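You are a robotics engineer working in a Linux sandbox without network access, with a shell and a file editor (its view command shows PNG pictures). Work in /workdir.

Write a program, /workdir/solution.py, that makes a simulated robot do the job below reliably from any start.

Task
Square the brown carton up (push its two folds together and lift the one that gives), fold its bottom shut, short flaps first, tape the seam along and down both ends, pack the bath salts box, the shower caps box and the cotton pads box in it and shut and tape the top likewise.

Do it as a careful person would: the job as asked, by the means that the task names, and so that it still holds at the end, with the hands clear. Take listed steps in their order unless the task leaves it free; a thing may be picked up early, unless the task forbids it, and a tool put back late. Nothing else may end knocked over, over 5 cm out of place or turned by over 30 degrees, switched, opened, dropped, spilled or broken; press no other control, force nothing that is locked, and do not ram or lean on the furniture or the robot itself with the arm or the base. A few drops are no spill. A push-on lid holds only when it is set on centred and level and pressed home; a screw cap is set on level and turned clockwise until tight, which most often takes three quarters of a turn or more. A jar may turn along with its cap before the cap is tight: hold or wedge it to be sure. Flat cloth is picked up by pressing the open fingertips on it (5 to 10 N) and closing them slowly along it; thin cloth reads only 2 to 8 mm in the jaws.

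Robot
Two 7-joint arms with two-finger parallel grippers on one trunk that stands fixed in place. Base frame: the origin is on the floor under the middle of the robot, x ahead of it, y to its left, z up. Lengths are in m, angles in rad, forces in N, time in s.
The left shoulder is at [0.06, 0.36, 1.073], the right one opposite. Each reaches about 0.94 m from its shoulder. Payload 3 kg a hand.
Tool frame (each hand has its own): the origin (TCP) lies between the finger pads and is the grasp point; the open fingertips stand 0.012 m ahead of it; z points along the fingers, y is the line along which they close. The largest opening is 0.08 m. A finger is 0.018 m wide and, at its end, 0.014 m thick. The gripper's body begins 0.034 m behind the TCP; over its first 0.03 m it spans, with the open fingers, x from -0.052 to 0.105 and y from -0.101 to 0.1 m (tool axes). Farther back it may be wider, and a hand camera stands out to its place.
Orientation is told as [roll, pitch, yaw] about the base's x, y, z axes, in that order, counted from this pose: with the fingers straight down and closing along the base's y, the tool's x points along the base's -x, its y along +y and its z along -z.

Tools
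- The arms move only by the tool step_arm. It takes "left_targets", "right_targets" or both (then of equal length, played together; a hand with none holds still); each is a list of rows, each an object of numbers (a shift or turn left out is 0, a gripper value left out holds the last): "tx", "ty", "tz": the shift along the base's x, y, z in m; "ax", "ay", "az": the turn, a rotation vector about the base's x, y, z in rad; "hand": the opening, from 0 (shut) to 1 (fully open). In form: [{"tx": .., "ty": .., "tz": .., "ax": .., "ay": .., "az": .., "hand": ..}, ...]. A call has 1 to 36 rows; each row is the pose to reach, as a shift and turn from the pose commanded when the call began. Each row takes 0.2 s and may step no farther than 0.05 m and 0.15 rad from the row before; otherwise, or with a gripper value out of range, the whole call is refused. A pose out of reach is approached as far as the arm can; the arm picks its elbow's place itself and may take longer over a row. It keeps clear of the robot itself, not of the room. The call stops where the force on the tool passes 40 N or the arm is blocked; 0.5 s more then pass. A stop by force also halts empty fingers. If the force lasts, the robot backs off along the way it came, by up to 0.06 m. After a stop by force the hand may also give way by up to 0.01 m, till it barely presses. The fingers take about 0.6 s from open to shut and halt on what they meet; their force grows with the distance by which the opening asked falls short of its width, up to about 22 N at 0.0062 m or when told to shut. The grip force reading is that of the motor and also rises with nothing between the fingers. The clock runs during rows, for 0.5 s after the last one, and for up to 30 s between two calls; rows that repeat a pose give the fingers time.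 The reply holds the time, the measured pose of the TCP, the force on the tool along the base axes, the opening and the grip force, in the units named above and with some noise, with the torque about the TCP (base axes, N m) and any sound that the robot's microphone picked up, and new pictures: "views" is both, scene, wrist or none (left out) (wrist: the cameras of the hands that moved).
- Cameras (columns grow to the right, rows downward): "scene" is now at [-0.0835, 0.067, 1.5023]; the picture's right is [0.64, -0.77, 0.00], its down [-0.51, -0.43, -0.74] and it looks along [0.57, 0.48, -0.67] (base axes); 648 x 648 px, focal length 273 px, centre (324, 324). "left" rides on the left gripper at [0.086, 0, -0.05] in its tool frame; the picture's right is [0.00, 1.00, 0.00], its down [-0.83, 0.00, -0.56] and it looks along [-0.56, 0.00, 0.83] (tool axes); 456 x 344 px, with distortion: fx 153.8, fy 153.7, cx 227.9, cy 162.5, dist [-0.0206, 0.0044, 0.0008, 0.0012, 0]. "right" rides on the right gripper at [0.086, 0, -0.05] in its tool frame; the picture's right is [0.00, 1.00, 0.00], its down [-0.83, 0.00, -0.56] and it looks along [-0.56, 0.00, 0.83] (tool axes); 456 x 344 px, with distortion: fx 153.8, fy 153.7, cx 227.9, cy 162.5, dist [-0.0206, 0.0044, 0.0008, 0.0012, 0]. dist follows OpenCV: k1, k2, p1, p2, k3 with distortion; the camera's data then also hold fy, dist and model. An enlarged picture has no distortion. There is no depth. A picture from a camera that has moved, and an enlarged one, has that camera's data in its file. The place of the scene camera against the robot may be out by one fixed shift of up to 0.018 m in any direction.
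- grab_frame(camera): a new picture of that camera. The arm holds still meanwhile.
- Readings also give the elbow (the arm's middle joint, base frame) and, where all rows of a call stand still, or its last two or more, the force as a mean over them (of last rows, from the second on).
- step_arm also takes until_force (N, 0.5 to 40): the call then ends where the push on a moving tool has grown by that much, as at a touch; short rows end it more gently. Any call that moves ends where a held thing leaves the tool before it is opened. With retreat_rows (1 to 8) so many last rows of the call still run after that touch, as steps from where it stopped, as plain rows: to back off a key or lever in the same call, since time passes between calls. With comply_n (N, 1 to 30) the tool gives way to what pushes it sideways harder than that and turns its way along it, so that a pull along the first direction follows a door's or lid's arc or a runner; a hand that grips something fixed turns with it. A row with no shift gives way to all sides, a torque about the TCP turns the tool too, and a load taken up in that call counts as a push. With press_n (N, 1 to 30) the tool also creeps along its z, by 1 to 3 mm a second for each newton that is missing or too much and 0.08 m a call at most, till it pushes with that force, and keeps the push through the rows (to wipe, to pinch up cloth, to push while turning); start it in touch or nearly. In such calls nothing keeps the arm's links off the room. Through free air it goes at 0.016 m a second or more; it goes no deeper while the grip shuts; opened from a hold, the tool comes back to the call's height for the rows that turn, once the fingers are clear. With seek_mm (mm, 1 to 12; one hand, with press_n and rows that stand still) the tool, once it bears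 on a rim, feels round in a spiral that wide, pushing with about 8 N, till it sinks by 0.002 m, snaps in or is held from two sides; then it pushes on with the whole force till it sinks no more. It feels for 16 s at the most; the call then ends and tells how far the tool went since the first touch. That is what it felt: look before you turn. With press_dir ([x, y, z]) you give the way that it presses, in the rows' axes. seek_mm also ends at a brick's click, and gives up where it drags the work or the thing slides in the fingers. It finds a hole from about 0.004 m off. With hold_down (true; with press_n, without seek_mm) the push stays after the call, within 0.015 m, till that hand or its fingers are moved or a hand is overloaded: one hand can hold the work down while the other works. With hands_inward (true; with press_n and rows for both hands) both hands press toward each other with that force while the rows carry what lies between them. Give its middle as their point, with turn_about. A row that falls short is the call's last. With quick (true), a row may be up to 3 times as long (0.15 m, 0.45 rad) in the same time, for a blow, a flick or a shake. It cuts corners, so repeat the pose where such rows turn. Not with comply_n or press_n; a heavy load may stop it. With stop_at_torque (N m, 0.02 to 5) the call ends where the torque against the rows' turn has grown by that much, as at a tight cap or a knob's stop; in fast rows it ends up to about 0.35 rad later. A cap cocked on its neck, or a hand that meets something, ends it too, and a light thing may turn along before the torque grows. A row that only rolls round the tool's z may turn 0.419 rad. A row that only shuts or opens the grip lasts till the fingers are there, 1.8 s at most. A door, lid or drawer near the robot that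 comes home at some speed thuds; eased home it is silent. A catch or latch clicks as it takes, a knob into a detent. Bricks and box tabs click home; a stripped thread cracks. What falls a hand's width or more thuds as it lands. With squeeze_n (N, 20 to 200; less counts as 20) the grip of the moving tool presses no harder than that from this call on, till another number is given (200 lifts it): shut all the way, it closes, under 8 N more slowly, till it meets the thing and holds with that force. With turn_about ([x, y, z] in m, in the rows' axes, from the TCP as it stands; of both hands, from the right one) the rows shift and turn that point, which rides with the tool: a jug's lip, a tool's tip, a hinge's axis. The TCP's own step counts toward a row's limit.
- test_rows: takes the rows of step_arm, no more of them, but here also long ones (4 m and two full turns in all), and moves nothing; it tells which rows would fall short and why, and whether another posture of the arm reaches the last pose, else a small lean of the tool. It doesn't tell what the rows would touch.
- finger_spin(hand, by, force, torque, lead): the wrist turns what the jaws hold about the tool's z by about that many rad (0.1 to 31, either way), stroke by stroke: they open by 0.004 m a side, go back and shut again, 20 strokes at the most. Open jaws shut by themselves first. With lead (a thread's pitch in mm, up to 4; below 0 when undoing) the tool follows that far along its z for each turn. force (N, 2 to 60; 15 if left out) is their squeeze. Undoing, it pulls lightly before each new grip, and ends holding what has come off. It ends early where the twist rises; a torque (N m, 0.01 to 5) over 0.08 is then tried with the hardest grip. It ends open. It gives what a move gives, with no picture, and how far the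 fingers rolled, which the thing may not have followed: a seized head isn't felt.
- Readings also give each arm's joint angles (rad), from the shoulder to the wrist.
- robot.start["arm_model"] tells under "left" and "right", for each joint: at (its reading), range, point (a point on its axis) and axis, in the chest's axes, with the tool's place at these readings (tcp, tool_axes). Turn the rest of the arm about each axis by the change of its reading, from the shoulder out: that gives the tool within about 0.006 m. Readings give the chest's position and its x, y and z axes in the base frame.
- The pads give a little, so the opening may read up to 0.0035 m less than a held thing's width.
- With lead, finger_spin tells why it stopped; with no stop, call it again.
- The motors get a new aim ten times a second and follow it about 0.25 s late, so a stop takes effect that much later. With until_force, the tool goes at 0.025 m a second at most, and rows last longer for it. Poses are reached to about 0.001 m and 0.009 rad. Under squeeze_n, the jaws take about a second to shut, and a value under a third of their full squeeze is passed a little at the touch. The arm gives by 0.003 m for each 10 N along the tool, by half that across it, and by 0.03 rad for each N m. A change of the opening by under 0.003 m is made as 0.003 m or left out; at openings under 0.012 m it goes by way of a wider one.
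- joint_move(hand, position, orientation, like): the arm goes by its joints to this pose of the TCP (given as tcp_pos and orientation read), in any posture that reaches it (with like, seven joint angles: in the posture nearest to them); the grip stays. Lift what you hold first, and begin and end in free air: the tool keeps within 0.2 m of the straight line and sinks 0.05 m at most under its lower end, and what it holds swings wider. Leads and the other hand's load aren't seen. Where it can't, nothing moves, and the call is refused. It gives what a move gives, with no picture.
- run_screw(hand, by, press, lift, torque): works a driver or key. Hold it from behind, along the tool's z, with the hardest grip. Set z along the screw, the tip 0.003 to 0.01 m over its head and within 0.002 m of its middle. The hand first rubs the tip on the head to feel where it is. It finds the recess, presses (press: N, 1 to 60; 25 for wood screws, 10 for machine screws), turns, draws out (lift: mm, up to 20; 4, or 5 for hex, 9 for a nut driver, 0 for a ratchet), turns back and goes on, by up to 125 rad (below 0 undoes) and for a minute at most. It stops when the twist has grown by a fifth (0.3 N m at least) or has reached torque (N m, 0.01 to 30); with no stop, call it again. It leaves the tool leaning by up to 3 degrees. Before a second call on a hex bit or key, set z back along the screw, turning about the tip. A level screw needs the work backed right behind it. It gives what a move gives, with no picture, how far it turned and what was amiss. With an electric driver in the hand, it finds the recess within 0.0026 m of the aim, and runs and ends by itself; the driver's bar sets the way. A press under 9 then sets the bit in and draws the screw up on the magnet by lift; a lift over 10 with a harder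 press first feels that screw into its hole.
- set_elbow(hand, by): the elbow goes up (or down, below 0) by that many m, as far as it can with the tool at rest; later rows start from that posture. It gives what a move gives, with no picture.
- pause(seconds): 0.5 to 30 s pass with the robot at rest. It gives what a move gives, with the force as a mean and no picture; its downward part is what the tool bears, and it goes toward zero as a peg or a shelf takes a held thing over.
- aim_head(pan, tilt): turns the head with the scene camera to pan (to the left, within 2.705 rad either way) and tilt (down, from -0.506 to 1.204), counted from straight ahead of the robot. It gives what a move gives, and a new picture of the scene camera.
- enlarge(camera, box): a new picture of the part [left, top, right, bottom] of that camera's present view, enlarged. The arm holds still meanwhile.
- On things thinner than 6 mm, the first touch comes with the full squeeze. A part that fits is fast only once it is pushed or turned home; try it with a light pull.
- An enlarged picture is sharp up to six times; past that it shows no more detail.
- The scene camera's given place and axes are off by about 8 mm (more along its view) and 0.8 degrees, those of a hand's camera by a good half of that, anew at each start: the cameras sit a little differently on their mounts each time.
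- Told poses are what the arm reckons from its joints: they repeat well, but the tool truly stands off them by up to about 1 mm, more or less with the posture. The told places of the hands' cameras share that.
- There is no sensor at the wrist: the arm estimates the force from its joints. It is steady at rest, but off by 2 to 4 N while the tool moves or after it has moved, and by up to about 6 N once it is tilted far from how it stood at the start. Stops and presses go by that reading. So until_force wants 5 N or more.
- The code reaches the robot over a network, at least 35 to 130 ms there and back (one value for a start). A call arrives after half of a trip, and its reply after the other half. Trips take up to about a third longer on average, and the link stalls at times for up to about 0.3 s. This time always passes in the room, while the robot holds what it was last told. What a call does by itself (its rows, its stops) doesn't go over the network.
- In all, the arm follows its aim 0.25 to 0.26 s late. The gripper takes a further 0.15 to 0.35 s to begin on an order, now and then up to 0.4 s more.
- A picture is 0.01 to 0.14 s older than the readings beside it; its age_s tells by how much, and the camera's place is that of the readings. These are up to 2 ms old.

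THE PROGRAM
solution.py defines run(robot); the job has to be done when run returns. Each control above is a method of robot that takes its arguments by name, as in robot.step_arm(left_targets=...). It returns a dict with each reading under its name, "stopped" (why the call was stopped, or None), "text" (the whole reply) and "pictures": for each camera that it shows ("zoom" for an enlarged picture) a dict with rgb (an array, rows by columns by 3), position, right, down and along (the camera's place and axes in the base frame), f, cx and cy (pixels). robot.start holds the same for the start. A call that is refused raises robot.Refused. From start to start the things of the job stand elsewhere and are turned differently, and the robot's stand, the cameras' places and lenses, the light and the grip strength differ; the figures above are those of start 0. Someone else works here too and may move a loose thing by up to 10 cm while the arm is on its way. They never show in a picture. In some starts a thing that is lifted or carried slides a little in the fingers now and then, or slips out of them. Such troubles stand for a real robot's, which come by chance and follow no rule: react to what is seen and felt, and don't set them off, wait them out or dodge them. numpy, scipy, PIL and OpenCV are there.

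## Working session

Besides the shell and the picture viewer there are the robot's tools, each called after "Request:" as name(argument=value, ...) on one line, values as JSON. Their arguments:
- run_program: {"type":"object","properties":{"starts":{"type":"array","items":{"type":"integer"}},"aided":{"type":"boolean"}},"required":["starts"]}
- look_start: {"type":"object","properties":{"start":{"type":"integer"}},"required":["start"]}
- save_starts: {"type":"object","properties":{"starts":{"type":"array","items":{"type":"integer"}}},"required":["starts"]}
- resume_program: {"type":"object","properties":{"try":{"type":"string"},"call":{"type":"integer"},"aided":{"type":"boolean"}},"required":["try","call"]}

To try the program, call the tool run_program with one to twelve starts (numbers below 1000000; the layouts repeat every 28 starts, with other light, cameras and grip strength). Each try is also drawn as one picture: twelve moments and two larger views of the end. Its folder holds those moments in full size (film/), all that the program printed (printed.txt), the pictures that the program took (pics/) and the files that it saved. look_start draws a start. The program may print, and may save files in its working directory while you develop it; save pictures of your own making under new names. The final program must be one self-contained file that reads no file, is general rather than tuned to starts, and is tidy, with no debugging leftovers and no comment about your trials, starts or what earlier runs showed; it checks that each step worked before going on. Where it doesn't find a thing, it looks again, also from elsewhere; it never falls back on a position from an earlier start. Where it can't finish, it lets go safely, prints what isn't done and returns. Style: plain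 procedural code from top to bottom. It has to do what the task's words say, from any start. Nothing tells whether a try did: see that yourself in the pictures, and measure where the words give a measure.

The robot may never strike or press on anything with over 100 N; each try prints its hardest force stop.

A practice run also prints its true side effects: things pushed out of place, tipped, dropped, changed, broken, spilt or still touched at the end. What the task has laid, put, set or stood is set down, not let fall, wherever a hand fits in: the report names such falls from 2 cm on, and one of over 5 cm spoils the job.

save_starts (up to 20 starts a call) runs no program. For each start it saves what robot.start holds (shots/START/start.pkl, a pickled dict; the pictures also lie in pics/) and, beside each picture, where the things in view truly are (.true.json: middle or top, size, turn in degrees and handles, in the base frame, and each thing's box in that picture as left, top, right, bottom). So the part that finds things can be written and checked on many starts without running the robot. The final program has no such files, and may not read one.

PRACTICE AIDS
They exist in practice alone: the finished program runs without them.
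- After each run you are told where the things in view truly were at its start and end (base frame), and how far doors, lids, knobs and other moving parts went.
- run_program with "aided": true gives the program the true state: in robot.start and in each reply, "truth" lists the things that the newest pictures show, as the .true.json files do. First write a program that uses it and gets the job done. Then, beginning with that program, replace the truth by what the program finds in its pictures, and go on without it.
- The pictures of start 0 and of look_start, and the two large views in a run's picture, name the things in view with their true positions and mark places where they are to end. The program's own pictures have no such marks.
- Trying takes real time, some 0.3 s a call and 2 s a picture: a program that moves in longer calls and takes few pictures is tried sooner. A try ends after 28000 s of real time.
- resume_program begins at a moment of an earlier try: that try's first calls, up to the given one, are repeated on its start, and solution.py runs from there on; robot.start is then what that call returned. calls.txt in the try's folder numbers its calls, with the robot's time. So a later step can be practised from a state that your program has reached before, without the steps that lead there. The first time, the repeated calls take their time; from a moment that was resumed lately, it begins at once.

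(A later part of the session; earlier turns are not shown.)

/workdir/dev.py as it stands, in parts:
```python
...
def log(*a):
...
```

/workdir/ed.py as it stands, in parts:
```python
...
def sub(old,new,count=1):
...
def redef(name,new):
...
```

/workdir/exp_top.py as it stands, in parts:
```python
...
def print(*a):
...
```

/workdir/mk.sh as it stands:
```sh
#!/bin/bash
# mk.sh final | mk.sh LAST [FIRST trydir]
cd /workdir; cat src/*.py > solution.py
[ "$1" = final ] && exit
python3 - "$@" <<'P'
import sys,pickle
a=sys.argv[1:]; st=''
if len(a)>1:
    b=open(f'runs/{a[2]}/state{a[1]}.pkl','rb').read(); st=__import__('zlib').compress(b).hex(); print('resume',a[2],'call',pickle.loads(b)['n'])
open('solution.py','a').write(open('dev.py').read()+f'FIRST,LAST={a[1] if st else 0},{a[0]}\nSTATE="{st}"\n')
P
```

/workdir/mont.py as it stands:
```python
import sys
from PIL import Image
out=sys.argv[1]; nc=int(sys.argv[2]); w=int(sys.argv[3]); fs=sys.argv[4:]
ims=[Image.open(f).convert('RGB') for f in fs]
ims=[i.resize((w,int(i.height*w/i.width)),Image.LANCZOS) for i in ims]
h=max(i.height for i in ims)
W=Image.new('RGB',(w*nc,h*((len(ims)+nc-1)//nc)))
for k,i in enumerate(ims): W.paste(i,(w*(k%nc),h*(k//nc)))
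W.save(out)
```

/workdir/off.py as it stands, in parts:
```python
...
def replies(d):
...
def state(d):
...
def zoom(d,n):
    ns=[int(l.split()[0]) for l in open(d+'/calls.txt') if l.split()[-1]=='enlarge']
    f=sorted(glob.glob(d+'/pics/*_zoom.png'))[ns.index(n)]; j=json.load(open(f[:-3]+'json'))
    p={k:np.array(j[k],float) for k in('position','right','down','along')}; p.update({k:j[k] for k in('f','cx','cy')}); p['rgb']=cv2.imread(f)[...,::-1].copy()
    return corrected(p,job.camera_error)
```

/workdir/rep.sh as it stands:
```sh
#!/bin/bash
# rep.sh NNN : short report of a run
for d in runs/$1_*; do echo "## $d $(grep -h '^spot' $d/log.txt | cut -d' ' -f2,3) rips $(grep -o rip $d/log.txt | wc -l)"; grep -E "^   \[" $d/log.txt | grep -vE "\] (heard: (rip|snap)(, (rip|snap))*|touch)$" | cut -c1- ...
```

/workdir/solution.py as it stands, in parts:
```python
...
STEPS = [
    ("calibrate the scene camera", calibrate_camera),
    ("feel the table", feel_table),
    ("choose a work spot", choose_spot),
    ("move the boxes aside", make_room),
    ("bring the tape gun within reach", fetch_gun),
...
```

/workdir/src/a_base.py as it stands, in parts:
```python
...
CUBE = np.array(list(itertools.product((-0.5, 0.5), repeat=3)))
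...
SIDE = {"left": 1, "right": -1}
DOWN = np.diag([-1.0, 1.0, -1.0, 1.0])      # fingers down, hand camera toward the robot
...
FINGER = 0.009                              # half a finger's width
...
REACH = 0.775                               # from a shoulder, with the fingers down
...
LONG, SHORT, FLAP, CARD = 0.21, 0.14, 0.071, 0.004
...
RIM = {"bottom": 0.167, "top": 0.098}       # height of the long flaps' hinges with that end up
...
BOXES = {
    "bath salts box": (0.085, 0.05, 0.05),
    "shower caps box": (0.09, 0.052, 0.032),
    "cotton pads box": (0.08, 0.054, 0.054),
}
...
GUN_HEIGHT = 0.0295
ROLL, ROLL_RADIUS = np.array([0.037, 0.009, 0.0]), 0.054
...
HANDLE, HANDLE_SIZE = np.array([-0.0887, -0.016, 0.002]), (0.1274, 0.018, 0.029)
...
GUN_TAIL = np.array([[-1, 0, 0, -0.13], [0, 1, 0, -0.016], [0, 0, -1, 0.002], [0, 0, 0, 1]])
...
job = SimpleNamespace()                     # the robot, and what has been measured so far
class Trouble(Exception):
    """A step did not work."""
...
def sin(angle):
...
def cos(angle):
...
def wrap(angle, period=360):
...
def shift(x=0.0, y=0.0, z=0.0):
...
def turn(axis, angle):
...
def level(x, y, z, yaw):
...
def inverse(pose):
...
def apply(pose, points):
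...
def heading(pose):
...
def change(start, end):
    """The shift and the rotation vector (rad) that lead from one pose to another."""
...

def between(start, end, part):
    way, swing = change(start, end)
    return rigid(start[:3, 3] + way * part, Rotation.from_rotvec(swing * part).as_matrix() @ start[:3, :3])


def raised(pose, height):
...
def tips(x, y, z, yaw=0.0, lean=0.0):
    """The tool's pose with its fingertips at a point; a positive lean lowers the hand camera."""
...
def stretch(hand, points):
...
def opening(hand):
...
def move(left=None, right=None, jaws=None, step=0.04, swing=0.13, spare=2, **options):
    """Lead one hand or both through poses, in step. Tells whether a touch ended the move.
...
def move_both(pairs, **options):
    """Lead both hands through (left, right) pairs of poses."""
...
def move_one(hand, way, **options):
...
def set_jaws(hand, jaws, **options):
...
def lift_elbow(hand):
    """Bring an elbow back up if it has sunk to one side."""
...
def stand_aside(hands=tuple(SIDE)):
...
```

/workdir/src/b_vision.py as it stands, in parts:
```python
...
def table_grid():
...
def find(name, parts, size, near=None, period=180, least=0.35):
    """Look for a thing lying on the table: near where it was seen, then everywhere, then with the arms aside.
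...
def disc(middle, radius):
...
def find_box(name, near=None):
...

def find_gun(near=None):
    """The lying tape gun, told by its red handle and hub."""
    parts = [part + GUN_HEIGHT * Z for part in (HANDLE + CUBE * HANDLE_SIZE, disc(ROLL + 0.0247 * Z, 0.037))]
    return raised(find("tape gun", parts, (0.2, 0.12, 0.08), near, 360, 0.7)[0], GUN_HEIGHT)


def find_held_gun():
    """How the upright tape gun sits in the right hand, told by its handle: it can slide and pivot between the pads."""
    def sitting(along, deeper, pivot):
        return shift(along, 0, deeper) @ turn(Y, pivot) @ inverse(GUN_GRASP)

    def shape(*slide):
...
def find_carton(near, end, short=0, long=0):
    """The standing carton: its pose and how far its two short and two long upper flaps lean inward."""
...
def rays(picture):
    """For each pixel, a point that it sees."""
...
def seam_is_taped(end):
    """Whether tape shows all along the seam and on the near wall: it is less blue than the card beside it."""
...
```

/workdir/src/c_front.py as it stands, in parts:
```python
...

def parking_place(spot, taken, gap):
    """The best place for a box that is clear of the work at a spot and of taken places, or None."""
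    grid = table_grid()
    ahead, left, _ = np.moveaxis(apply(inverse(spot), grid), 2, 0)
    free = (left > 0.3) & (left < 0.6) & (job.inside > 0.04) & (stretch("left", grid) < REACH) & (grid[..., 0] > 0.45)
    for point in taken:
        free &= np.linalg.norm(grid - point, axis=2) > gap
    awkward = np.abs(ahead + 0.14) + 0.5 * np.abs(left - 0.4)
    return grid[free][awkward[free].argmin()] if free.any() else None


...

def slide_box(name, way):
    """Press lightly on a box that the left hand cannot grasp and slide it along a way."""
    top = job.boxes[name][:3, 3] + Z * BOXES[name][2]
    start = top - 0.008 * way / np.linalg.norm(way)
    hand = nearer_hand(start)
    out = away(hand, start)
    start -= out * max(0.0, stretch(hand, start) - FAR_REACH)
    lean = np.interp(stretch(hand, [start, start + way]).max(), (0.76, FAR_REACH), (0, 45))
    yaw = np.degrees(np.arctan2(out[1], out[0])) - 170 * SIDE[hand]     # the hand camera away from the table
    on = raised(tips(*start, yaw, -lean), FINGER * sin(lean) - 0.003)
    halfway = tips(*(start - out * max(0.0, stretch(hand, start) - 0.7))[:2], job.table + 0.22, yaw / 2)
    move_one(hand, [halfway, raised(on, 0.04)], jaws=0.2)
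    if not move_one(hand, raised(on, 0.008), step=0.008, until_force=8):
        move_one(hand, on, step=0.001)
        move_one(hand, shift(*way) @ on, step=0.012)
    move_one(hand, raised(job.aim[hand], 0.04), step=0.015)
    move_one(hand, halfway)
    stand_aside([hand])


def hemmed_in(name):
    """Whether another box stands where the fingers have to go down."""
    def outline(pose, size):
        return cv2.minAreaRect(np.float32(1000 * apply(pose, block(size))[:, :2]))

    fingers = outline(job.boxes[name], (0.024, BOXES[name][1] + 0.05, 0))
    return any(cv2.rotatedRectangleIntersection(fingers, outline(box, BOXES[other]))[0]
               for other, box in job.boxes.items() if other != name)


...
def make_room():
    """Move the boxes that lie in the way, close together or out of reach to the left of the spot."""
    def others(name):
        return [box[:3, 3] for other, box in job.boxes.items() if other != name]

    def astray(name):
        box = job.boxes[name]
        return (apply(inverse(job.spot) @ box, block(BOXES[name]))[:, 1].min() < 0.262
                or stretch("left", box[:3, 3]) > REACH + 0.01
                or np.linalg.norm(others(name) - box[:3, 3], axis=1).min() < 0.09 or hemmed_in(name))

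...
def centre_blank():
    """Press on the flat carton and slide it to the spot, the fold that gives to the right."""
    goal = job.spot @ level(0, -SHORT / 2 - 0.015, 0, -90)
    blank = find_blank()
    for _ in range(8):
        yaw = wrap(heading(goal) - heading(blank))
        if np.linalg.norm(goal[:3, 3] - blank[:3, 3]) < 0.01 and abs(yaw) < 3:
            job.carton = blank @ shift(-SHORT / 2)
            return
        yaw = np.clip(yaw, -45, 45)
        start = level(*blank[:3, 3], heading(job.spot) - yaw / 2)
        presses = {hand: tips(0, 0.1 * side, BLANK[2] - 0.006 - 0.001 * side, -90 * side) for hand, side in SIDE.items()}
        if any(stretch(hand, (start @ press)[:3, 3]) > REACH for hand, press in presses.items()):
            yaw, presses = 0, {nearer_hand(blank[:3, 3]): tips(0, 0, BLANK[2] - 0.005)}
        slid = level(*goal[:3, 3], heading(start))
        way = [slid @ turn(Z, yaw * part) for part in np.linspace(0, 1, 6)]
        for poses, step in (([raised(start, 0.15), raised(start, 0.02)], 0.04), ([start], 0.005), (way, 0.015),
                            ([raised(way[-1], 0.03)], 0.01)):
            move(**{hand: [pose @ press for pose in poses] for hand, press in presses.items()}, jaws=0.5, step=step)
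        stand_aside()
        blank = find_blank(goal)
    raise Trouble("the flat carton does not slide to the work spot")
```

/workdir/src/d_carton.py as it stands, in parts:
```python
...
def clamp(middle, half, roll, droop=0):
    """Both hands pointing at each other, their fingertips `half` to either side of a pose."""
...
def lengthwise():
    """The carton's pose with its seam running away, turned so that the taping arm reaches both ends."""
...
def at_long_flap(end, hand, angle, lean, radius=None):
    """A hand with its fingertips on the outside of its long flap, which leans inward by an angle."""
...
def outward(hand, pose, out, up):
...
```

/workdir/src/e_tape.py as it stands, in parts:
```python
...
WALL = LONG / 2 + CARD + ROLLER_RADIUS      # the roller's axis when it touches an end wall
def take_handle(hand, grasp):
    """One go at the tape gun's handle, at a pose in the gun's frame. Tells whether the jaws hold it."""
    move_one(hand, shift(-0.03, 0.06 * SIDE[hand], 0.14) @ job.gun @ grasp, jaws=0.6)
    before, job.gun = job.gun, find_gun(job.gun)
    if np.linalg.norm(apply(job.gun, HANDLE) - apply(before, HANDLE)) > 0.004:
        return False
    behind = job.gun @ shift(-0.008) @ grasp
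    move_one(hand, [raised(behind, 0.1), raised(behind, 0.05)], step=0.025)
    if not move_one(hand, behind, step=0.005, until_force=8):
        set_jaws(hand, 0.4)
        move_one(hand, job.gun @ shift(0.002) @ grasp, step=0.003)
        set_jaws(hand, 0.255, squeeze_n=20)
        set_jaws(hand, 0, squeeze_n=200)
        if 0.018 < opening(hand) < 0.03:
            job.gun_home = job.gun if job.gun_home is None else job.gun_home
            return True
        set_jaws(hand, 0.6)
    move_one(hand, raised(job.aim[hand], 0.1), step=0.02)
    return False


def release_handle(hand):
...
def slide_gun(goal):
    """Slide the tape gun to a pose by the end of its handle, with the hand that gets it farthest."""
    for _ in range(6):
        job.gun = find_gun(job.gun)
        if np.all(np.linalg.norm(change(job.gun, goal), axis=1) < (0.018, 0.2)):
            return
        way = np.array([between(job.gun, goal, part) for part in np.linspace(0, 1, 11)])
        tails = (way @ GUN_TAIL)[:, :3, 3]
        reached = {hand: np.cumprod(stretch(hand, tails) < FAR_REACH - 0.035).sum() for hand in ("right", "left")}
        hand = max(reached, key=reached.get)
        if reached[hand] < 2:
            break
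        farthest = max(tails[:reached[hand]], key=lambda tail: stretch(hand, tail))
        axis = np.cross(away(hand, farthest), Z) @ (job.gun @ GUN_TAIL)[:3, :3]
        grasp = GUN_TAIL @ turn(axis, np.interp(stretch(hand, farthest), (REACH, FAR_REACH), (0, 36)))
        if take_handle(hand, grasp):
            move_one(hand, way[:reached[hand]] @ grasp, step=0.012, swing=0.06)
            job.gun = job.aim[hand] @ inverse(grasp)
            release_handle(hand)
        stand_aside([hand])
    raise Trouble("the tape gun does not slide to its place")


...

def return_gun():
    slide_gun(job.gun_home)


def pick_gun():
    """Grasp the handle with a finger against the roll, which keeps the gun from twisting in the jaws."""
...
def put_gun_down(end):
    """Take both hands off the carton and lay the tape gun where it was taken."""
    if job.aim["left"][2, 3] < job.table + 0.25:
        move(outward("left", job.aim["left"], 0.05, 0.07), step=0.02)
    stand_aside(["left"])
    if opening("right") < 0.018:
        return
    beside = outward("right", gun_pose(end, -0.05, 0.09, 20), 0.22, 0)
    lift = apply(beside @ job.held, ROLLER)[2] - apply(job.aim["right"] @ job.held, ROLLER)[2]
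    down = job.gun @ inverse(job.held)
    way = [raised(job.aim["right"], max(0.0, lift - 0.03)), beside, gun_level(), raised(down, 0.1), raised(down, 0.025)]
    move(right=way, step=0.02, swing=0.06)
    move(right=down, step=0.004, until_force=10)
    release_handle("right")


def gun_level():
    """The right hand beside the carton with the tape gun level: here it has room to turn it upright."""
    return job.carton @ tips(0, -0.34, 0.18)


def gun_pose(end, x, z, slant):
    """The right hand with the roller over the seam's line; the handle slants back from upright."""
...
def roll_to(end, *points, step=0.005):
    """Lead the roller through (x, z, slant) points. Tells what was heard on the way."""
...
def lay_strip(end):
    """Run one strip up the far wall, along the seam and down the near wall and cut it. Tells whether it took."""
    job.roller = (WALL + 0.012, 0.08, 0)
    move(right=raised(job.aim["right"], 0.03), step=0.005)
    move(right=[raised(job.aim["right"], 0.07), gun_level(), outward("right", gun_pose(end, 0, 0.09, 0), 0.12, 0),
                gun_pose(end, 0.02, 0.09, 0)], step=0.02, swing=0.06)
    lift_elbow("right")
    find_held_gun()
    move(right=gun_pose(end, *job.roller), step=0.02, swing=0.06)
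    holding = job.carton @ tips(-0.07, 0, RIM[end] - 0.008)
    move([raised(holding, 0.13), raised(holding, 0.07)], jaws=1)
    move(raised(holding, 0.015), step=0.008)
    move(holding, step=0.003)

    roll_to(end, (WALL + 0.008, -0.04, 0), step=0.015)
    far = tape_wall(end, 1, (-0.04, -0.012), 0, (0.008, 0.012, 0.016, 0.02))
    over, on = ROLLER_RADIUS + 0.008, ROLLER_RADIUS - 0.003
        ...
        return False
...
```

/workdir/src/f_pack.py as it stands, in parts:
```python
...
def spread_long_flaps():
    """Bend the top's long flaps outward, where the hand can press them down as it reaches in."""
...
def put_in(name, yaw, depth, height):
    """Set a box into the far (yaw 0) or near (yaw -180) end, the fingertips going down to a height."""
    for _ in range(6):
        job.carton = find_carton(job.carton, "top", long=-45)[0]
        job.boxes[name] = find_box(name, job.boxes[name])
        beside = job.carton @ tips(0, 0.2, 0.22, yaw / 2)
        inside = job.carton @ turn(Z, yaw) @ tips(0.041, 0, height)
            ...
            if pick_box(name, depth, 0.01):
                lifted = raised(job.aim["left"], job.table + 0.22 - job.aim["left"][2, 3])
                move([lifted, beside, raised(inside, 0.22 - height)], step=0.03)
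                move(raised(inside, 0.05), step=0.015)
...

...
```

```bash
cd /workdir && ./rep.sh 059; echo; sed -n '/== 10/,$p' runs/059_start35/log.txt | cut -c1-150 | head -70
```

```text
## runs/059_start28 (640,0,733) 0 rips 22
== END @356 t768 w93 b:89,92,90,90 t:90,88,90,90
## runs/059_start31 (630,0,732) 0 rips 28
== END @333 t708 w93 b:89,93,90,90 t:90,88,90,90
## runs/059_start32 (614,-142,737) -13 rips 22
== END @354 t769 w92 b:89,89,90,90 t:89,89,90,90
## runs/059_start34 (625,77,738) 7 rips 25
== END @335 t725 w93 b:89,92,90,90 t:90,88,90,90
## runs/059_start35 (630,0,735) 0 rips 13
   [223] heard: thud / stopped in row 17 (left hand): the held thing left the tool
   [394] heard: thud, thud, thud, thud
FAIL @405 Trouble('the carton does not stand as it should') [('tape', 1150), ('find_carton', 485), ('fit_carton', 1325), ('fit_carton', 515)] w93 b:89,92,90,90 t:-6,12,-60,-77 
## runs/059_start36 (630,0,734) 0 rips 26
   [214] stopped in row 1 (left hand): the force on the tool passed its limit at 40 N
   [247] heard: thud / stopped in row 15 (left hand): the held thing left the tool
== END @354 t771 w93 b:89,94,90,90 t:90,88,90,90
## runs/059_start37 (618,120,739) 11 rips 0
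   [146] heard: thud / stopped in row 28 (right hand): the held thing left the tool
FAIL @155 Trouble('the tape gun is not to be seen') [('tape', 1144), ('pick_gun', 1043), ('fetch_gun', 1026), ('find_gun', 422), ('find', 1318), ('find', 403)] w93 b:95,91,46,51 t:0,0,1,0 
## runs/059_start39 (624,-88,746) -8 rips 0
   [177] stopped in row 29 (right hand): the held thing left the tool
FAIL @187 Trouble('the tape gun is not to be seen') [('tape', 1144), ('pick_gun', 1043), ('fetch_gun', 1026), ('find_gun', 422), ('find', 1318), ('find', 403)] w91 b:93,95,49,49 t:0,0,0,1 
## runs/059_start46 (630,0,737) 0 rips 25
== END @346 t756 w93 b:89,89,90,90 t:90,88,90,90
## runs/059_start51 (630,0,748) 0 rips 27
== END @326 t713 w93 b:89,91,90,90 t:90,90,90,90
## runs/059_start53 (630,0,735) 0 rips 25
== END @301 t683 w93 b:89,93,90,90 t:90,88,90,90
## runs/059_start55 (609,163,740) 15 rips 25
== END @314 t703 w93 b:89,90,90,90 t:90,90,90,90

== 10 turn the carton over @184 t379
   [190] touch
193 CARTON (636,0) -0 q0.96 [-2.  2. -0.  3.  1.] err(2,0) -0.2 w93 b:91,92,90,90 t:0,0,0,1
== 11 pack the three boxes @193 t407
200 CARTON (634,-1) -0 q0.97 [ -2.   1.   0. -46. -45.] err(1,-1) -0.1 w93 b:91,92,90,90 t:0,0,-46,-47
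201 bath s (646,401) 0 q0.72 err(2,1) 0.5 z-1.0
203 bath s (646,401) 0 q0.67 err(2,1) 0.5 z-1.0
215 CARTON (634,0) 0 q0.89 [ -2.   1.   0. -45. -45.] err(1,0) 0.0 w93 b:90,92,90,90 t:0,0,-46,-47
216 shower (531,400) 0 q0.66 err(1,1) 0.1 z-1.0
218 shower (531,400) 0 q0.64 err(1,1) 0.2 z-1.0
   [223] heard: thud / stopped in row 17 (left hand): the held thing left the tool
225 CARTON (634,-1) 0 q0.89 [ -2.   0.   0. -46. -44.] err(1,-1) 0.0 w93 b:90,92,90,90 t:0,0,-46,-47
228 shower (653,161) 5 q0.66 err(2,0) -0.4 z-1.0
230 shower (652,162) 6 q0.67 err(1,1) 0.6 z-1.0
242 CARTON (642,-52) 2 q0.80 [ -2.   1. -10. -71. -45.] err(1,0) 0.1 w93 b:90,92,90,90 t:0,0,-46,-73
243 cotton (579,300) -1 q0.76 err(1,1) 0.5 z-1.0
245 cotton (580,300) -1 q0.75 err(2,1) 0.1 z-1.0
257 CARTON (642,-52) 2 q0.80 [ -2.   2.  -0. -71. -46.] err(2,-1) -0.2 w93 b:90,92,90,90 t:0,0,-46,-73
262 CARTON (643,-30) 2 q0.76 [ -2.   1.  -8.  34. -36.] err(1,1) 0.6 w93 b:89,92,90,90 t:0,0,-36,-67
== 12 fold the top shut @262 t540
270 CARTON (636,-31) -56 q0.69 [-6.  7. -2. -8. 18.] err(3,-1) -57.8 w93 b:89,92,90,90 t:0,-1,-44,-67
277 CARTON (622,-9) -50 q0.72 [ -7.  48.  70. -19.  31.] err(4,-13) -50.4 w93 b:89,92,90,90 t:0,1,-60,-77
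285 CARTON (621,3) 1 q0.78 [ -1.  96.  79. -78. -60.] err(2,0) 0.4 w93 b:89,92,90,90 t:0,1,-60,-77
299 CARTON (622,3) 2 q0.75 [-2. 67. 91. 46. 44.] err(3,1) 1.0 w93 b:89,92,90,90 t:0,1,-60,-76
== 13 tape the top @299 t637
300 tape g (727,-582) 7 q0.98 err(-1,-1) -0.0 z-1.0
302 tape g (727,-582) 7 q0.98 err(-1,-1) -0.0 z-1.0
334 CARTON (540,11) 1 q0.68 [  7. 115. 103.  66.  44.] err(3,17) 10.1 w93 b:89,92,90,90 t:0,1,-60,-76
335 tape g (728,-580) 7 q0.98 err(0,-1) -0.1 z-1.0
337 tape g (728,-580) 7 q0.98 err(0,-1) -0.0 z-1.0
368 CARTON (461,36) 8 q0.64 [17. 28. 12. 44. 31.] err(1,41) 28.5 w93 b:89,92,90,90 t:1,1,-60,-76
369 tape g (728,-579) 7 q0.98 err(0,-1) -0.4 z-1.0
371 tape g (728,-579) 7 q0.98 err(0,-1) -0.5 z-1.0
   [394] heard: thud, thud, thud, thud
FAIL @405 Trouble('the carton does not stand as it should') [('tape', 1150), ('find_carton', 485), ('fit_carton', 1325), ('fit_carton', 515)] w93 b:89
```

```bash
cd /workdir && python3 -c "
from off import *
for d,ns in (('059_start37',(144,145,146,150,152,155)),('059_start39',(175,176,177,181,183,187))):
  R=replies('runs/'+d)
  for n in ns: t=R[n]['truth'].get('red tape gun'); print(d,n,R[n]['time_s'],R[n]['right_tcp_pos'],R[n]['right_orientation'],R[n]['right_finger_force'],t['centre'],t['yaw'],t['tilt'],t['foot_top_z'])
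"; ls runs/059_start37/fit_1[45]* runs/059_start39/fit_1[78]*; grep -E "tape g" runs/059_start3[79]/log.txt
```

```text
059_start37 144 261.5 [0.7272, -0.3256, 0.7638] [0.0, -0.004, 0.587] 42.0 [0.741, -0.295, 0.767] 34.0 0 [0.738, 0.796]
059_start37 145 263.3 [0.7269, -0.3257, 0.7939] [-0.002, 0.004, 0.585] 41.8 [0.74, -0.295, 0.797] 34.0 0 [0.767, 0.827]
059_start37 146 269.3 [0.6421, -0.1315, 1.0236] [0.391, 0.56, -0.358] 33.1 [0.584, 0.048, 0.775] -3.0 165 [0.722, 0.829]
059_start37 150 273.4 [0.563, -0.2777, 1.0905] [0.005, 0.001, 0.191] 33.6 [0.602, 0.097, 0.766] 6.0 176 [0.725, 0.806]
059_start37 152 273.4 [0.563, -0.2777, 1.0905] [0.005, 0.001, 0.191] 33.6 [0.602, 0.097, 0.766] 6.0 176 [0.725, 0.806]
059_start37 155 277.7 [0.43, -0.5, 1.1624] [-0.004, 0.004, 0.003] 33.5 [0.602, 0.097, 0.766] 6.0 176 [0.725, 0.806]
059_start39 175 331.4 [0.5677, -0.7368, 0.7723] [0.0, -0.007, 0.229] 42.6 [0.591, -0.714, 0.775] 13.0 0 [0.746, 0.804]
059_start39 176 333.2 [0.5677, -0.7364, 0.8023] [0.0, 0.003, 0.227] 42.2 [0.59, -0.713, 0.805] 13.0 1 [0.774, 0.835]
059_start39 177 339.5 [0.6467, -0.3781, 0.9901] [0.232, 0.29, -0.178] 0.1 [0.617, -0.495, 0.786] -21.0 152 [0.72, 0.853]
059_start39 181 343.4 [0.443, -0.4462, 1.0984] [0.002, -0.001, -0.141] 31.5 [0.6, -0.532, 0.774] -23.0 174 [0.732, 0.816]
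059_start39 183 343.4 [0.443, -0.4462, 1.0984] [0.002, -0.001, -0.141] 31.5 [0.599, -0.534, 0.774] -23.0 176 [0.733, 0.814]
059_start39 187 348.5 [0.4291, -0.4998, 1.1612] [-0.003, 0.0, 0.002] 32.5 [0.599, -0.532, 0.774] -23.0 176 [0.733, 0.814]
runs/059_start37/fit_149.jpg
runs/059_start37/fit_150.jpg
runs/059_start37/fit_152.jpg
runs/059_start37/fit_155.jpg
runs/059_start39/fit_180.jpg
runs/059_start39/fit_181.jpg
runs/059_start39/fit_183.jpg
runs/059_start39/fit_187.jpg
runs/059_start37/log.txt:33 tape g (738,-299) 34 q0.98 err(-1,0) -0.3 z0.8
runs/059_start37/log.txt:== 4 bring the tape gun within reach @83 t103
runs/059_start37/log.txt:84 tape g (738,-299) 34 q0.98 err(-1,0) -0.3 z0.8
runs/059_start37/log.txt:136 tape g (738,-299) 34 q0.98 err(-1,0) -0.3 z0.8
runs/059_start37/log.txt:138 tape g (738,-299) 34 q0.98 err(-1,0) -0.3 z0.8
runs/059_start37/log.txt:FAIL @155 Trouble('the tape gun is not to be seen') [('tape', 1144), ('pick_gun', 1043), ('fetch_gun', 1026), ('find_gun', 422), ('find', 1318), ('find', 403)] w93 b:95,91,46,51 t:0,0,1,0 [-0.225, -0.522, -0.113, 2.347, -0.056, 1.312, -0.307] [-0.016, -0.541, -0.283, 2.344, -0.152, 1.326, -0.223]
runs/059_start39/log.txt:31 tape g (587,-716) 13 q0.97 err(-1,0) -0.1 z0.2
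runs/059_start39/log.txt:== 4 bring the tape gun within reach @102 t145
runs/059_start39/log.txt:103 tape g (588,-716) 13 q0.98 err(0,0) 0.0 z0.2
runs/059_start39/log.txt:167 tape g (588,-716) 13 q0.98 err(0,0) -0.1 z0.2
runs/059_start39/log.txt:169 tape g (587,-716) 13 q0.98 err(-1,0) -0.1 z0.2
runs/059_start39/log.txt:FAIL @187 Trouble('the tape gun is not to be seen') [('tape', 1144), ('pick_gun', 1043), ('fetch_gun', 1026), ('find_gun', 422), ('find', 1318), ('find', 403)] w91 b:93,95,49,49 t:0,0,0,1 [-0.672, -0.538, 0.257, 2.349, 0.131, 1.318, -0.489] [-0.072, -0.539, -0.236, 2.353, -0.129, 1.316, -0.244]
```

```bash
cd /workdir
python3 mont.py pics/m.png 3 600 runs/059_start37/fit_149.jpg runs/059_start37/fit_155.jpg runs/059_start39/fit_187.jpg && grep -h "^[0-9]* swivel" runs/059_start3[1-5]/trace.txt | awk '{print $2,$5,$8}' | sort | uniq -c | sort -k2 | awk '$2=="swivel:876"||$2=="swivel:877"||1' | grep -v "o4[0-9]\.\|o39\." | head -40; python3 - <<'E'
import glob,re
import numpy as np
q=[];g=[]
for f in glob.glob('runs/05[5-9]*/log.txt'):
    s=open(f).read()
    if 'FAIL' in s: continue
    q+=[(float(m),f[5:16]) for m in re.findall(r'CARTON \S+ \S+ q(\S+)',s)]; g+=[(float(m),f[5:16]) for m in re.findall(r'tape g \S+ \S+ q(\S+)',s)]
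print(len(q),sorted(q)[:12]); print(len(g),sorted(g)[:8])
E
```

```text
      1 swivel:873 o0.0/21 o80.0/0
      1 swivel:873 o0.0/22 o80.0/0
      1 swivel:873 o3.3/44 o79.9/0
      2 swivel:873 o3.3/44 o80.1/0
      1 swivel:873 o3.4/27 o80.0/0
      1 swivel:873 o3.4/39 o80.2/0
      2 swivel:873 o3.4/40 o80.2/0
      3 swivel:873 o80.0/0 o3.3/38
      2 swivel:874 o0.0/21 o80.0/0
      1 swivel:874 o3.3/44 o79.9/0
      2 swivel:874 o3.3/44 o80.1/0
      1 swivel:874 o3.4/27 o80.0/0
      3 swivel:874 o3.4/40 o80.2/0
      3 swivel:874 o80.0/0 o3.3/38
467 [(0.71, '059_start34'), (0.76, '056_start0/'), (0.76, '059_start34'), (0.76, '059_start34'), (0.77, '056_start0/'), (0.77, '056_start0/'), (0.79, '056_start0/'), (0.79, '058_start24'), (0.79, '059_start34'), (0.79, '059_start34'), (0.8, '056_start12'), (0.8, '058_start1/')]
228 [(0.84, '058_start22'), (0.9, '058_start22'), (0.9, '058_start22'), (0.91, '058_start22'), (0.91, '058_start22'), (0.92, '058_start22'), (0.92, '058_start22'), (0.94, '058_start22')]
```

View /workdir/pics/m.png

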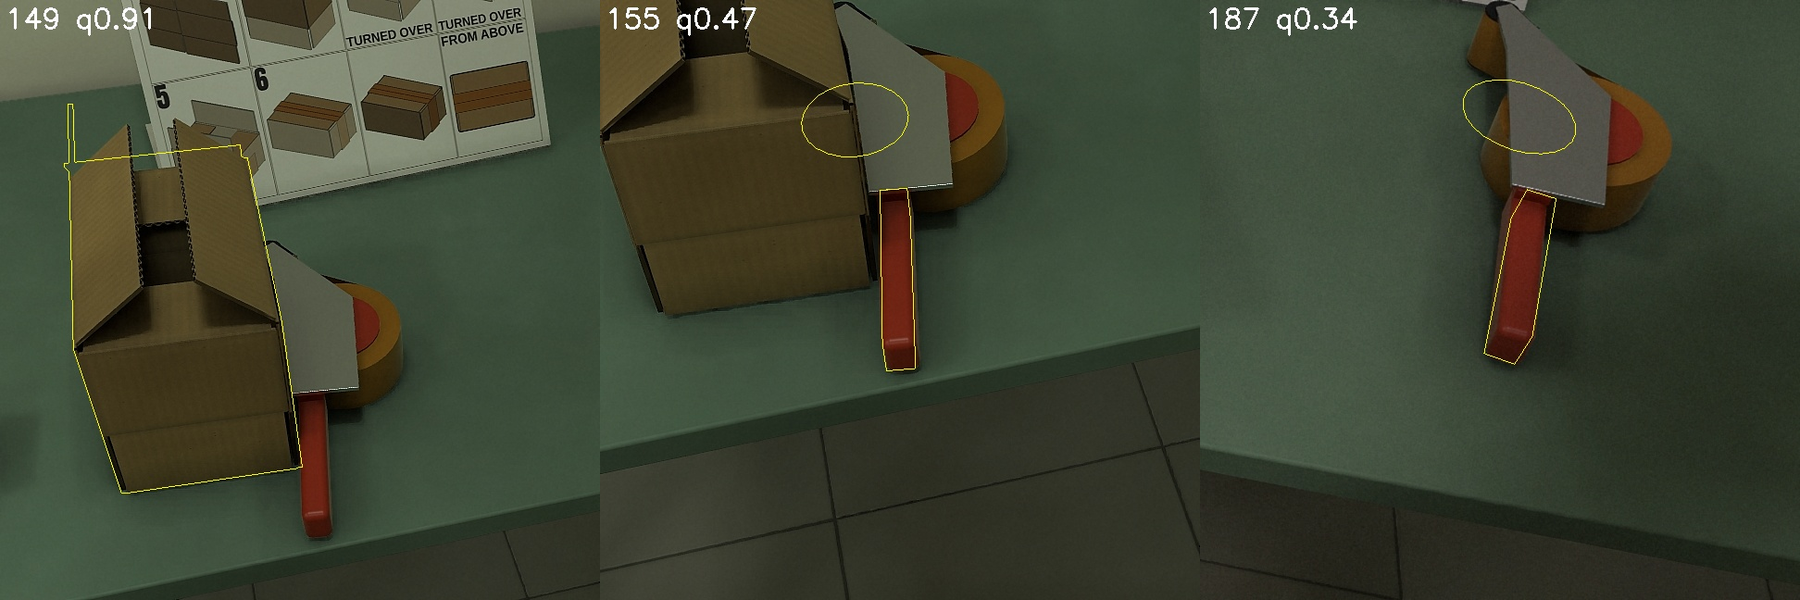

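```bash
cd /workdir && cat ed.py && cp -r src /tmp/src059 && python3 - <<'E'
from ed import *
redef('find_gun','''def find_gun(near=None):
    """The lying tape gun, told by its red handle and hub. Upside down, its side plate hides most of the hub."""
    handle, hub = HANDLE + CUBE * HANDLE_SIZE, disc(ROLL + 0.0247 * Z, 0.037)
    ways = [(shift(z=GUN_HEIGHT), hub, 0.7),
            (shift(z=GUN_HEIGHT) @ turn(X, 180) @ turn(Y, 4), hub[hub[:, 1] > 0.027] * (1, 1, -1), 0.5)]
    for lie, hub_seen, least in ways[::1 if near is None or near[2, 2] > 0 else -1]:
        with suppress(Trouble):
            parts = [apply(lie, handle), apply(lie, hub_seen)]
            return find("tape gun", parts, (0.2, 0.12, 0.08), near, 360, least)[0] @ lie
    raise Trouble("the tape gun is not to be seen")
''')
redef('parking_place','''def parking_place(spot, taken, gap, wish=(-0.14, 0.4)):
    """The place for a box, clear of the work at a spot and of taken places, that is nearest to a wish; or None."""
    grid = table_grid()
    ahead, left, _ = np.moveaxis(apply(inverse(spot), grid), 2, 0)
    free = (left > 0.3) & (left < 0.6) & (job.inside > 0.04) & (stretch("left", grid) < REACH) & (grid[..., 0] > 0.45)
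    for point in taken:
        free &= np.linalg.norm(grid - point, axis=2) > gap
    awkward = np.abs(ahead - wish[0]) + 0.5 * np.abs(left - wish[1])
    return grid[free][awkward[free].argmin()] if free.any() else None
''')
sub('''def slide_box(name, way):
    """Press lightly on a box that the left hand cannot grasp and slide it along a way."""''','''def drag(hand, on, way):
    """Lower a hand to a pose where it presses lightly on a thing, slide that along a way and lift off."""
    move_one(hand, raised(on, 0.04), jaws=0.2)
    if not move_one(hand, raised(on, 0.008), step=0.008, until_force=8):
        move_one(hand, on, step=0.001)
        move_one(hand, shift(*way[:2]) @ on, step=0.012)
    move_one(hand, raised(job.aim[hand], 0.04), step=0.015)


def drag_clear(hand, top, goal):
    """Slide a thing that has come to lie by the carton to a point, the hand's flat back to the carton."""
    point = apply(inverse(job.carton), top)
    ahead, left = np.clip(point[:2], (-LONG / 2, -SHORT / 2), (LONG / 2, SHORT / 2)) - point[:2]
    yaw = min(165, abs(np.degrees(np.arctan2(left, ahead))))
    lean = 25 * sin(yaw)
    on = raised(job.carton @ tips(*point, -yaw * SIDE[hand], lean), FINGER * sin(lean) - 0.003)
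    move_one(hand, raised(on, 0.2))
    drag(hand, on, goal - top)
    stand_aside([hand])


def slide_box(name, way):
    """Slide a box that the left hand cannot grasp along a way."""''')
sub('''    move_one(hand, [halfway, raised(on, 0.04)], jaws=0.2)
    if not move_one(hand, raised(on, 0.008), step=0.008, until_force=8):
        move_one(hand, on, step=0.001)
        move_one(hand, shift(*way) @ on, step=0.012)
    move_one(hand, raised(job.aim[hand], 0.04), step=0.015)
    move_one(hand, halfway)
''','''    move_one(hand, halfway)
    drag(hand, on, way)
    move_one(hand, halfway)
''')
sub('''def hemmed_in(name):''','''def others(name):
    return [box[:3, 3] for other, box in job.boxes.items() if other != name]


def hemmed_in(name):''')
sub('''    def others(name):
        return [box[:3, 3] for other, box in job.boxes.items() if other != name]

    def astray''','''    def astray''')
# gun
sub('''    if np.linalg.norm(apply(job.gun, HANDLE) - apply(before, HANDLE)) > 0.004:
        return False
    behind''','''    return np.linalg.norm(apply(job.gun, HANDLE) - apply(before, HANDLE)) < 0.004 and grip_handle(hand, grasp)


def grip_handle(hand, grasp):
    behind''')
sub('''        if np.all(np.linalg.norm(change(job.gun, goal), axis=1) < (0.018, 0.2)):
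            return
''','''        if close_to(job.gun, goal, 0.018):
            return
''')
sub('''def between(start''','''def close_to(pose, goal, distance):
    return np.all(np.linalg.norm(change(pose, goal), axis=1) < (distance, 0.2))


def between(start''')
sub('''def return_gun():''','''def lay_out_gun(clearing, place):
    """Lift the tape gun by the end of its handle, let it hang, and lay it out from a clearing to a place, hub up."""
    def hanging(angle, length=0.284):
        end = level(*clearing, heading(job.spot)) @ shift(-length * cos(angle), 0, length * sin(angle))
        return end @ turn(Y, -0.4 * angle) @ DOWN

    grasp = GUN_TAIL @ turn(Y, 180 * (job.gun[2, 2] < 0))
    yaw = wrap(heading(job.gun @ grasp @ DOWN) - 45) + 45        # the way round that the wrist can turn
    lifted, halfway = (tips(*job.gun[:2, 3], job.table + 0.3, angle) for angle in (yaw, yaw / 2))
    move(right=[halfway, lifted], jaws=0.6)
    with suppress(Slipped):
        if grip_handle("right", grasp):
            move(right=lifted, step=0.015, squeeze_n=20)
    with suppress(Slipped):
        move(right=[halfway, hanging(90, 0.31)], step=0.02, swing=0.1)
        if 0.018 < opening("right") < 0.03:
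            move(right=[*map(hanging, range(90, 10, -10)), raised(place @ GUN_TAIL, 0.015)], step=0.012, swing=0.06)
            move(right=place @ GUN_TAIL, step=0.004, until_force=10)
            release_handle("right")
    job.gun = place
    stand_aside(["right"])


def recover_gun(place):
    """See that the tape gun lies at a place; if it has slipped out of the hand on the way, bring it there."""
    free = table_grid()[job.inside > 0.05]
    clearing = free[np.linalg.norm(free - apply(job.spot, -0.4 * Y), axis=1).argmin()]
    for _ in range(6):
        job.gun = find_gun(job.gun)
        if close_to(job.gun, place, 0.018):
            return
        roll, tail = apply(job.gun, [ROLL, GUN_TAIL[:3, 3]])
        cramped = np.linalg.norm([roll, tail] - job.carton[:3, 3], axis=1).min() < 0.24 or stretch("right", tail) > REACH
        if cramped and np.linalg.norm(roll - clearing) > 0.06:
            drag_clear("right", roll + (GUN_HEIGHT - 0.004) * Z, clearing)
            job.gun = shift(*(clearing - roll)[:2]) @ job.gun
        elif job.gun[2, 2] < 0 or abs(heading(job.gun)) > 100:
            lay_out_gun(clearing, place)
        else:
            slide_gun(place)
    raise Trouble("the tape gun cannot be brought back")


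def return_gun():''')
sub('''    return job.carton @ tips(0, -0.34, 0.18)''','''    return job.carton @ tips(0, -0.34, 0.11)''')
sub('''gun_level(), raised(down, 0.1), raised(down, 0.025)]''','''gun_level(), raised(down, 0.07), raised(down, 0.025)]''')
sub('''    job.roller = (WALL + 0.012, 0.08, 0)
    move(right=raised(job.aim["right"], 0.03), step=0.005)
    move(right=[raised(job.aim["right"], 0.07), gun_level(), outward("right", gun_pose(end, 0, 0.09, 0), 0.12, 0),
                gun_pose(end, 0.02, 0.09, 0)], step=0.02, swing=0.06)
    lift_elbow("right")
    find_held_gun()
    move(right=gun_pose(end, *job.roller), step=0.02, swing=0.06)
''','''    def upright(x, out):
        return outward("right", gun_pose(end, x, 0.1 - RIM[end], 0), out, 0)

    job.roller = (WALL + 0.018, -0.04, 0)
    move(right=raised(job.aim["right"], 0.03), step=0.005)
    move(right=[raised(job.aim["right"], 0.03), gun_level(), upright(0.02, 0.22)], step=0.02, swing=0.06)
    lift_elbow("right")
    find_held_gun()
    move(right=[upright(job.roller[0], 0.125), gun_pose(end, *job.roller)], step=0.02, swing=0.06)
''')
sub('''    roll_to(end, (WALL + 0.008, -0.04, 0), step=0.015)
''','''    roll_to(end, (WALL + 0.008, -0.04, 0))
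''')
redef('tape','''def centre_carton(end, long):
    """Find the folded carton. If it has been knocked off its place, slide it back between both hands."""
    for _ in range(3):
        job.carton = find_carton(job.carton, end, short=90, long=long)[0]
        if close_to(job.carton, lengthwise(), 0.035):
            return
        start, goal = (raised(pose, RIM[end] - 0.03) for pose in (job.carton, lengthwise()))
        move_both([clamp(raised(start, 0.12), 0.14, 0, 45), clamp(start, 0.105, 0, 45)], jaws=1, step=0.03)
        move_both([clamp(between(start, goal, part), SHORT / 2 + 0.006, 0, 45) for part in np.linspace(0, 1, 6)], step=0.008)
        move_both([clamp(goal, 0.105, 0, 45), clamp(raised(goal, 0.12), 0.14, 0, 45)], step=0.02)
        stand_aside()
        job.carton = lengthwise()
    raise Trouble("the carton does not stay in its place")


def tape(end):
    """Tape a seam, with a further strip if one is not heard and seen to be whole."""
    for _ in range(4):
        whole = False
        pick_gun()
        with suppress(Trouble):
            whole = lay_strip(end)
        with suppress(Slipped):
            put_gun_down(end)
        stand_aside()
        job.carton = find_carton(job.carton, end, short=90, long=90)[0]
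        recover_gun(job.gun)
        centre_carton(end, 90 if whole else 60)
        if whole and seam_is_taped(end):
            return
    raise Trouble("the tape does not hold")
''')
sub('''    set_jaws(hand, 0, squeeze_n=200)
    move_one(hand, [between(job.carton, goal''','''    set_jaws(hand, 0, squeeze_n=200)
    if opening(hand) < CARD / 2:
        raise Trouble("the long flap is not between the fingers")
    move_one(hand, [between(job.carton, goal''')
sub('''        job.boxes[name] = find_box(name, job.boxes[name])
        beside''','''        job.boxes[name] = box = find_box(name, job.boxes[name])
        ahead, left, _ = apply(inverse(job.carton), box[:3, 3])
        if left < 0.24 and (place := parking_place(job.carton, others(name), 0.09, (ahead, left))) is not None:
            drag_clear("left", box[:3, 3] + BOXES[name][2] * Z, place)
            job.boxes[name] = None
            continue
        beside''')
sub('''                lifted = raised(job.aim["left"], job.table + 0.22 - job.aim["left"][2, 3])
                move([lifted, beside, raised(inside, 0.22 - height)], step=0.03)''','''                move([raised(job.aim["left"], 0.06), beside, raised(inside, 0.22 - height)], step=0.03)''')
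sub('''    for _ in range(6):
        job.carton = find_carton(job.carton, "top", long=-45)[0]''','''    for _ in range(8):
        job.carton = find_carton(job.carton, "top", long=-45)[0]''')
redef('pack','''def raise_long_flaps():
    """Bend the top's spread long flaps back up."""
    def hands(angle):
        return [at_long_flap("top", hand, angle, np.clip(8 - angle, 15, 70), 0.047) for hand in SIDE]

    for _ in range(4):
        job.carton, _, long = find_carton(job.carton, "top", long=-45)
        if min(long) > -15:
            return
        lowest = max(-90, min(long) - 17)
        ready = [outward(hand, pose, 0.06, 0.04) for hand, pose in zip(SIDE, hands(lowest))]
        move_both([[raised(pose, 0.04) for pose in ready], ready, hands(lowest)], jaws=1)
        move_both([hands(angle) for angle in np.linspace(lowest, 14, 7)], step=0.012)
        move_both([hands(-35)], step=0.02)
        stand_aside()
    raise Trouble("the long flaps do not stand up again")


def pack():
    spread_long_flaps()
    put_in("bath salts box", 0, 0.011, 0.056)
    put_in("shower caps box", 0, 0.016, 0.076)
    put_in("cotton pads box", -180, 0.014, 0.056)
    raise_long_flaps()
''')
E
cat > /tmp/t1.py <<'E'
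from off import *
import off
for d,ns in (('058_start11',(330,334)),('059_start37',(152,155)),('059_start39',(183,187))):
    d='runs/'+d; R=replies(d); state(d)
    for n in ns:
        p=zoom(d,n); t=R[n]['truth']['red tape gun']
        off.look_at=lambda *a:p; off.clear_view=lambda:0
        mid=p['position']+ (lambda r:r*(job.table-p['position'][2])/r[2])(rays(p)[len(p['rgb'])//2,len(p['rgb'])//2]-p['position'])
        off.spot_colour=lambda *a:mid[:2]
        qs=[]; f0=fit
        def f(*a):
            v,q=f0(*a); qs.append(round(q,2)); return v,q
        off.fit=f
        g=find_gun(); print(d,n,qs,np.round(g[:3,3]-t['centre'],3),round(heading(g)-t['yaw'],1),np.round(apply(g,HANDLE)-t['handles'][0],3))
E
PYTHONPATH=. python3 /tmp/t1.py
```

```text
import glob
def sub(old,new,count=1):
    hits=[f for f in glob.glob('/workdir/src/*.py')+['/workdir/dev.py'] if old in open(f).read()]
    assert len(hits)==1,(old,hits); s=open(hits[0]).read(); assert count==0 or s.count(old)==count,(old,s.count(old))
    open(hits[0],'w').write(s.replace(old,new))
def redef(name,new):
    import re
    for f in glob.glob('/workdir/src/*.py'):
        s=open(f).read(); m=re.search(r'^def %s\(.*?(?=^\S|\Z)'%name,s,re.S|re.M)
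        if m: open(f,'w').write(s[:m.start()]+(new.strip('\n')+'\n\n\n' if new else '')+s[m.end():]); return
    raise KeyError(name)Traceback (most recent call last):
  File "/tmp/t1.py", line 1, in <module>
    from off import *
  File "/workdir/off.py", line 2, in <module>
    import glob,json,pickle,os,sys,numpy as np,cv2
ModuleNotFoundError: No module named 'cv2'
```

```bash
cd /workdir && python3 - < /tmp/t1.py
```

```text
runs/058_start11 330 [0.4, 0.4, 0.4, 0.78] [ 0.002 -0.002  0.001] 0.6 [-0.001 -0.006  0.   ]
runs/058_start11 334 [0.4, 0.4, 0.4, 0.78] [ 0.002 -0.002  0.001] 0.1 [-0.    -0.007  0.   ]
runs/059_start37 152 [0.47, 0.47, 0.47, 0.96] [-0.     0.002  0.002] 0.3 [0.005 0.001 0.001]
runs/059_start37 155 [0.47, 0.47, 0.47, 0.96] [-0.     0.002  0.002] 0.3 [0.005 0.    0.001]
runs/059_start39 183 [0.38, 0.38, 0.38, 0.87] [0.    0.001 0.002] 0.3 [ 0.004 -0.003  0.001]
runs/059_start39 187 [0.34, 0.34, 0.34, 0.85] [0.002 0.002 0.002] 0.3 [ 0.005 -0.002  0.001]
```

```bash
cd /workdir && cat > rec.sh <<'E'
#!/bin/bash
# rec.sh try step end : dev build that starts with the gun recovery
./mk.sh $2 $2 $1
cat >> solution.py <<P
def _rec():
    stand_aside(); job.gun_home=job.gun; job.carton=find_carton(job.carton,"$3",short=90,long=90)[0]; recover_gun(job.gun); centre_carton("$3",60); tape("$3")
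STEPS[$2]=("recover",_rec)
P
E
chmod +x rec.sh; cat > gun.py <<'E'
from off import *
d='runs/'+sys.argv[1]; R=replies(d); T={int(l.split()[0]):l.split() for l in open(d+'/trace.txt')}
for n in sorted(T)[:int(sys.argv[2])]:
    t=R[n]['truth'].get('red tape gun'); print(n,T[n][1],*T[n][5:8],*([t['centre'],t['yaw'],t['tilt']] if t else []))
E
./rec.sh 059_start39 9 bottom
```

```text
resume 059_start39 call 166
```

Request:
resume_program(try="059_start39", call=179, aided=true)

```text
start 39: the program ran to its end; ended at 350 s after 8 calls; force stops 0; side effects: tape gun is still touched; picture: runs/060_start39/film.png
truly, at the start (base frame, m): bath salts box middle [0.608, -0.138, 0.771], turned 16.0 degrees; brown carton inside top [0.656, -0.31, 0.82], turned -135.0 degrees; shower caps box middle [0.623, -0.012, 0.762], turned 57.0 degrees; cotton pads box middle [0.763, -0.087, 0.773], turned -67.0 degrees; brown carton back bottom flap middle [0.528, -0.38, 0.757], turned to 0.0 degrees (shut 90.0, open 0.0); brown carton right bottom flap middle [0.506, -0.407, 0.75], turned to -0.0 degrees (shut 90.0, open 0.0); brown carton left bottom flap middle [0.654, -0.258, 0.754], turned to 0.0 degrees (shut 90.0, open 0.0); brown carton back wall middle [0.587, -0.439, 0.757], turned to 178.0 degrees (shut 90.0, open 0.0); brown carton front bottom flap middle [0.626, -0.28, 0.748], turned to 0.0 degrees (shut 90.0, open 0.0); brown carton left wall middle [0.71, -0.315, 0.754], turned to 2.0 degrees (shut 90.0, open 0.0); brown carton back top flap middle [0.647, -0.498, 0.757], turned to 0.0 degrees (shut 90.0, open 0.0)
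truly, at the end (base frame, m): bath salts box middle [0.68, 0.22, 0.771], turned -8.0 degrees; brown carton inside top [0.571, -0.084, 0.82], turned -100.0 degrees; shower caps box middle [0.57, 0.244, 0.762], turned -8.0 degrees; cotton pads box middle [0.79, 0.195, 0.773], turned -8.0 degrees; red tape gun middle [0.726, -0.535, 1.093], turned 54.0 degrees; leaflet middle [0.962, -0.424, 0.879], turned -107.0 degrees
truly, parts that move: brown carton back bottom flap turns from 90 (shut) to 0 (open) degrees: 0 at the start, 0 to 0 on the way, 0 at the end; brown carton right bottom flap turns from 90 (shut) to 0 (open) degrees: -0 at the start, -0 to -0 on the way, -0 at the end; brown carton left bottom flap turns from 90 (shut) to 0 (open) degrees: 0 at the start, 0 to 0.2 on the way, 0.2 at the end; brown carton back wall turns from 90 (shut) to 0 (open) degrees: 178 at the start, 178 to 178 on the way, 178 at the end; brown carton front bottom flap turns from 90 (shut) to 0 (open) degrees: 0 at the start, 0 to 0 on the way, 0 at the end; brown carton left wall turns from 90 (shut) to 0 (open) degrees: 2 at the start, 2 to 2 on the way, 2 at the end; brown carton back top flap turns from 90 (shut) to 0 (open) degrees: 0 at the start, 0 to 0.5 on the way, 0.5 at the end; brown carton left top flap turns from 90 (shut) to 0 (open) degrees: 0 at the start, 0 to 0 on the way, 0 at the end
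```

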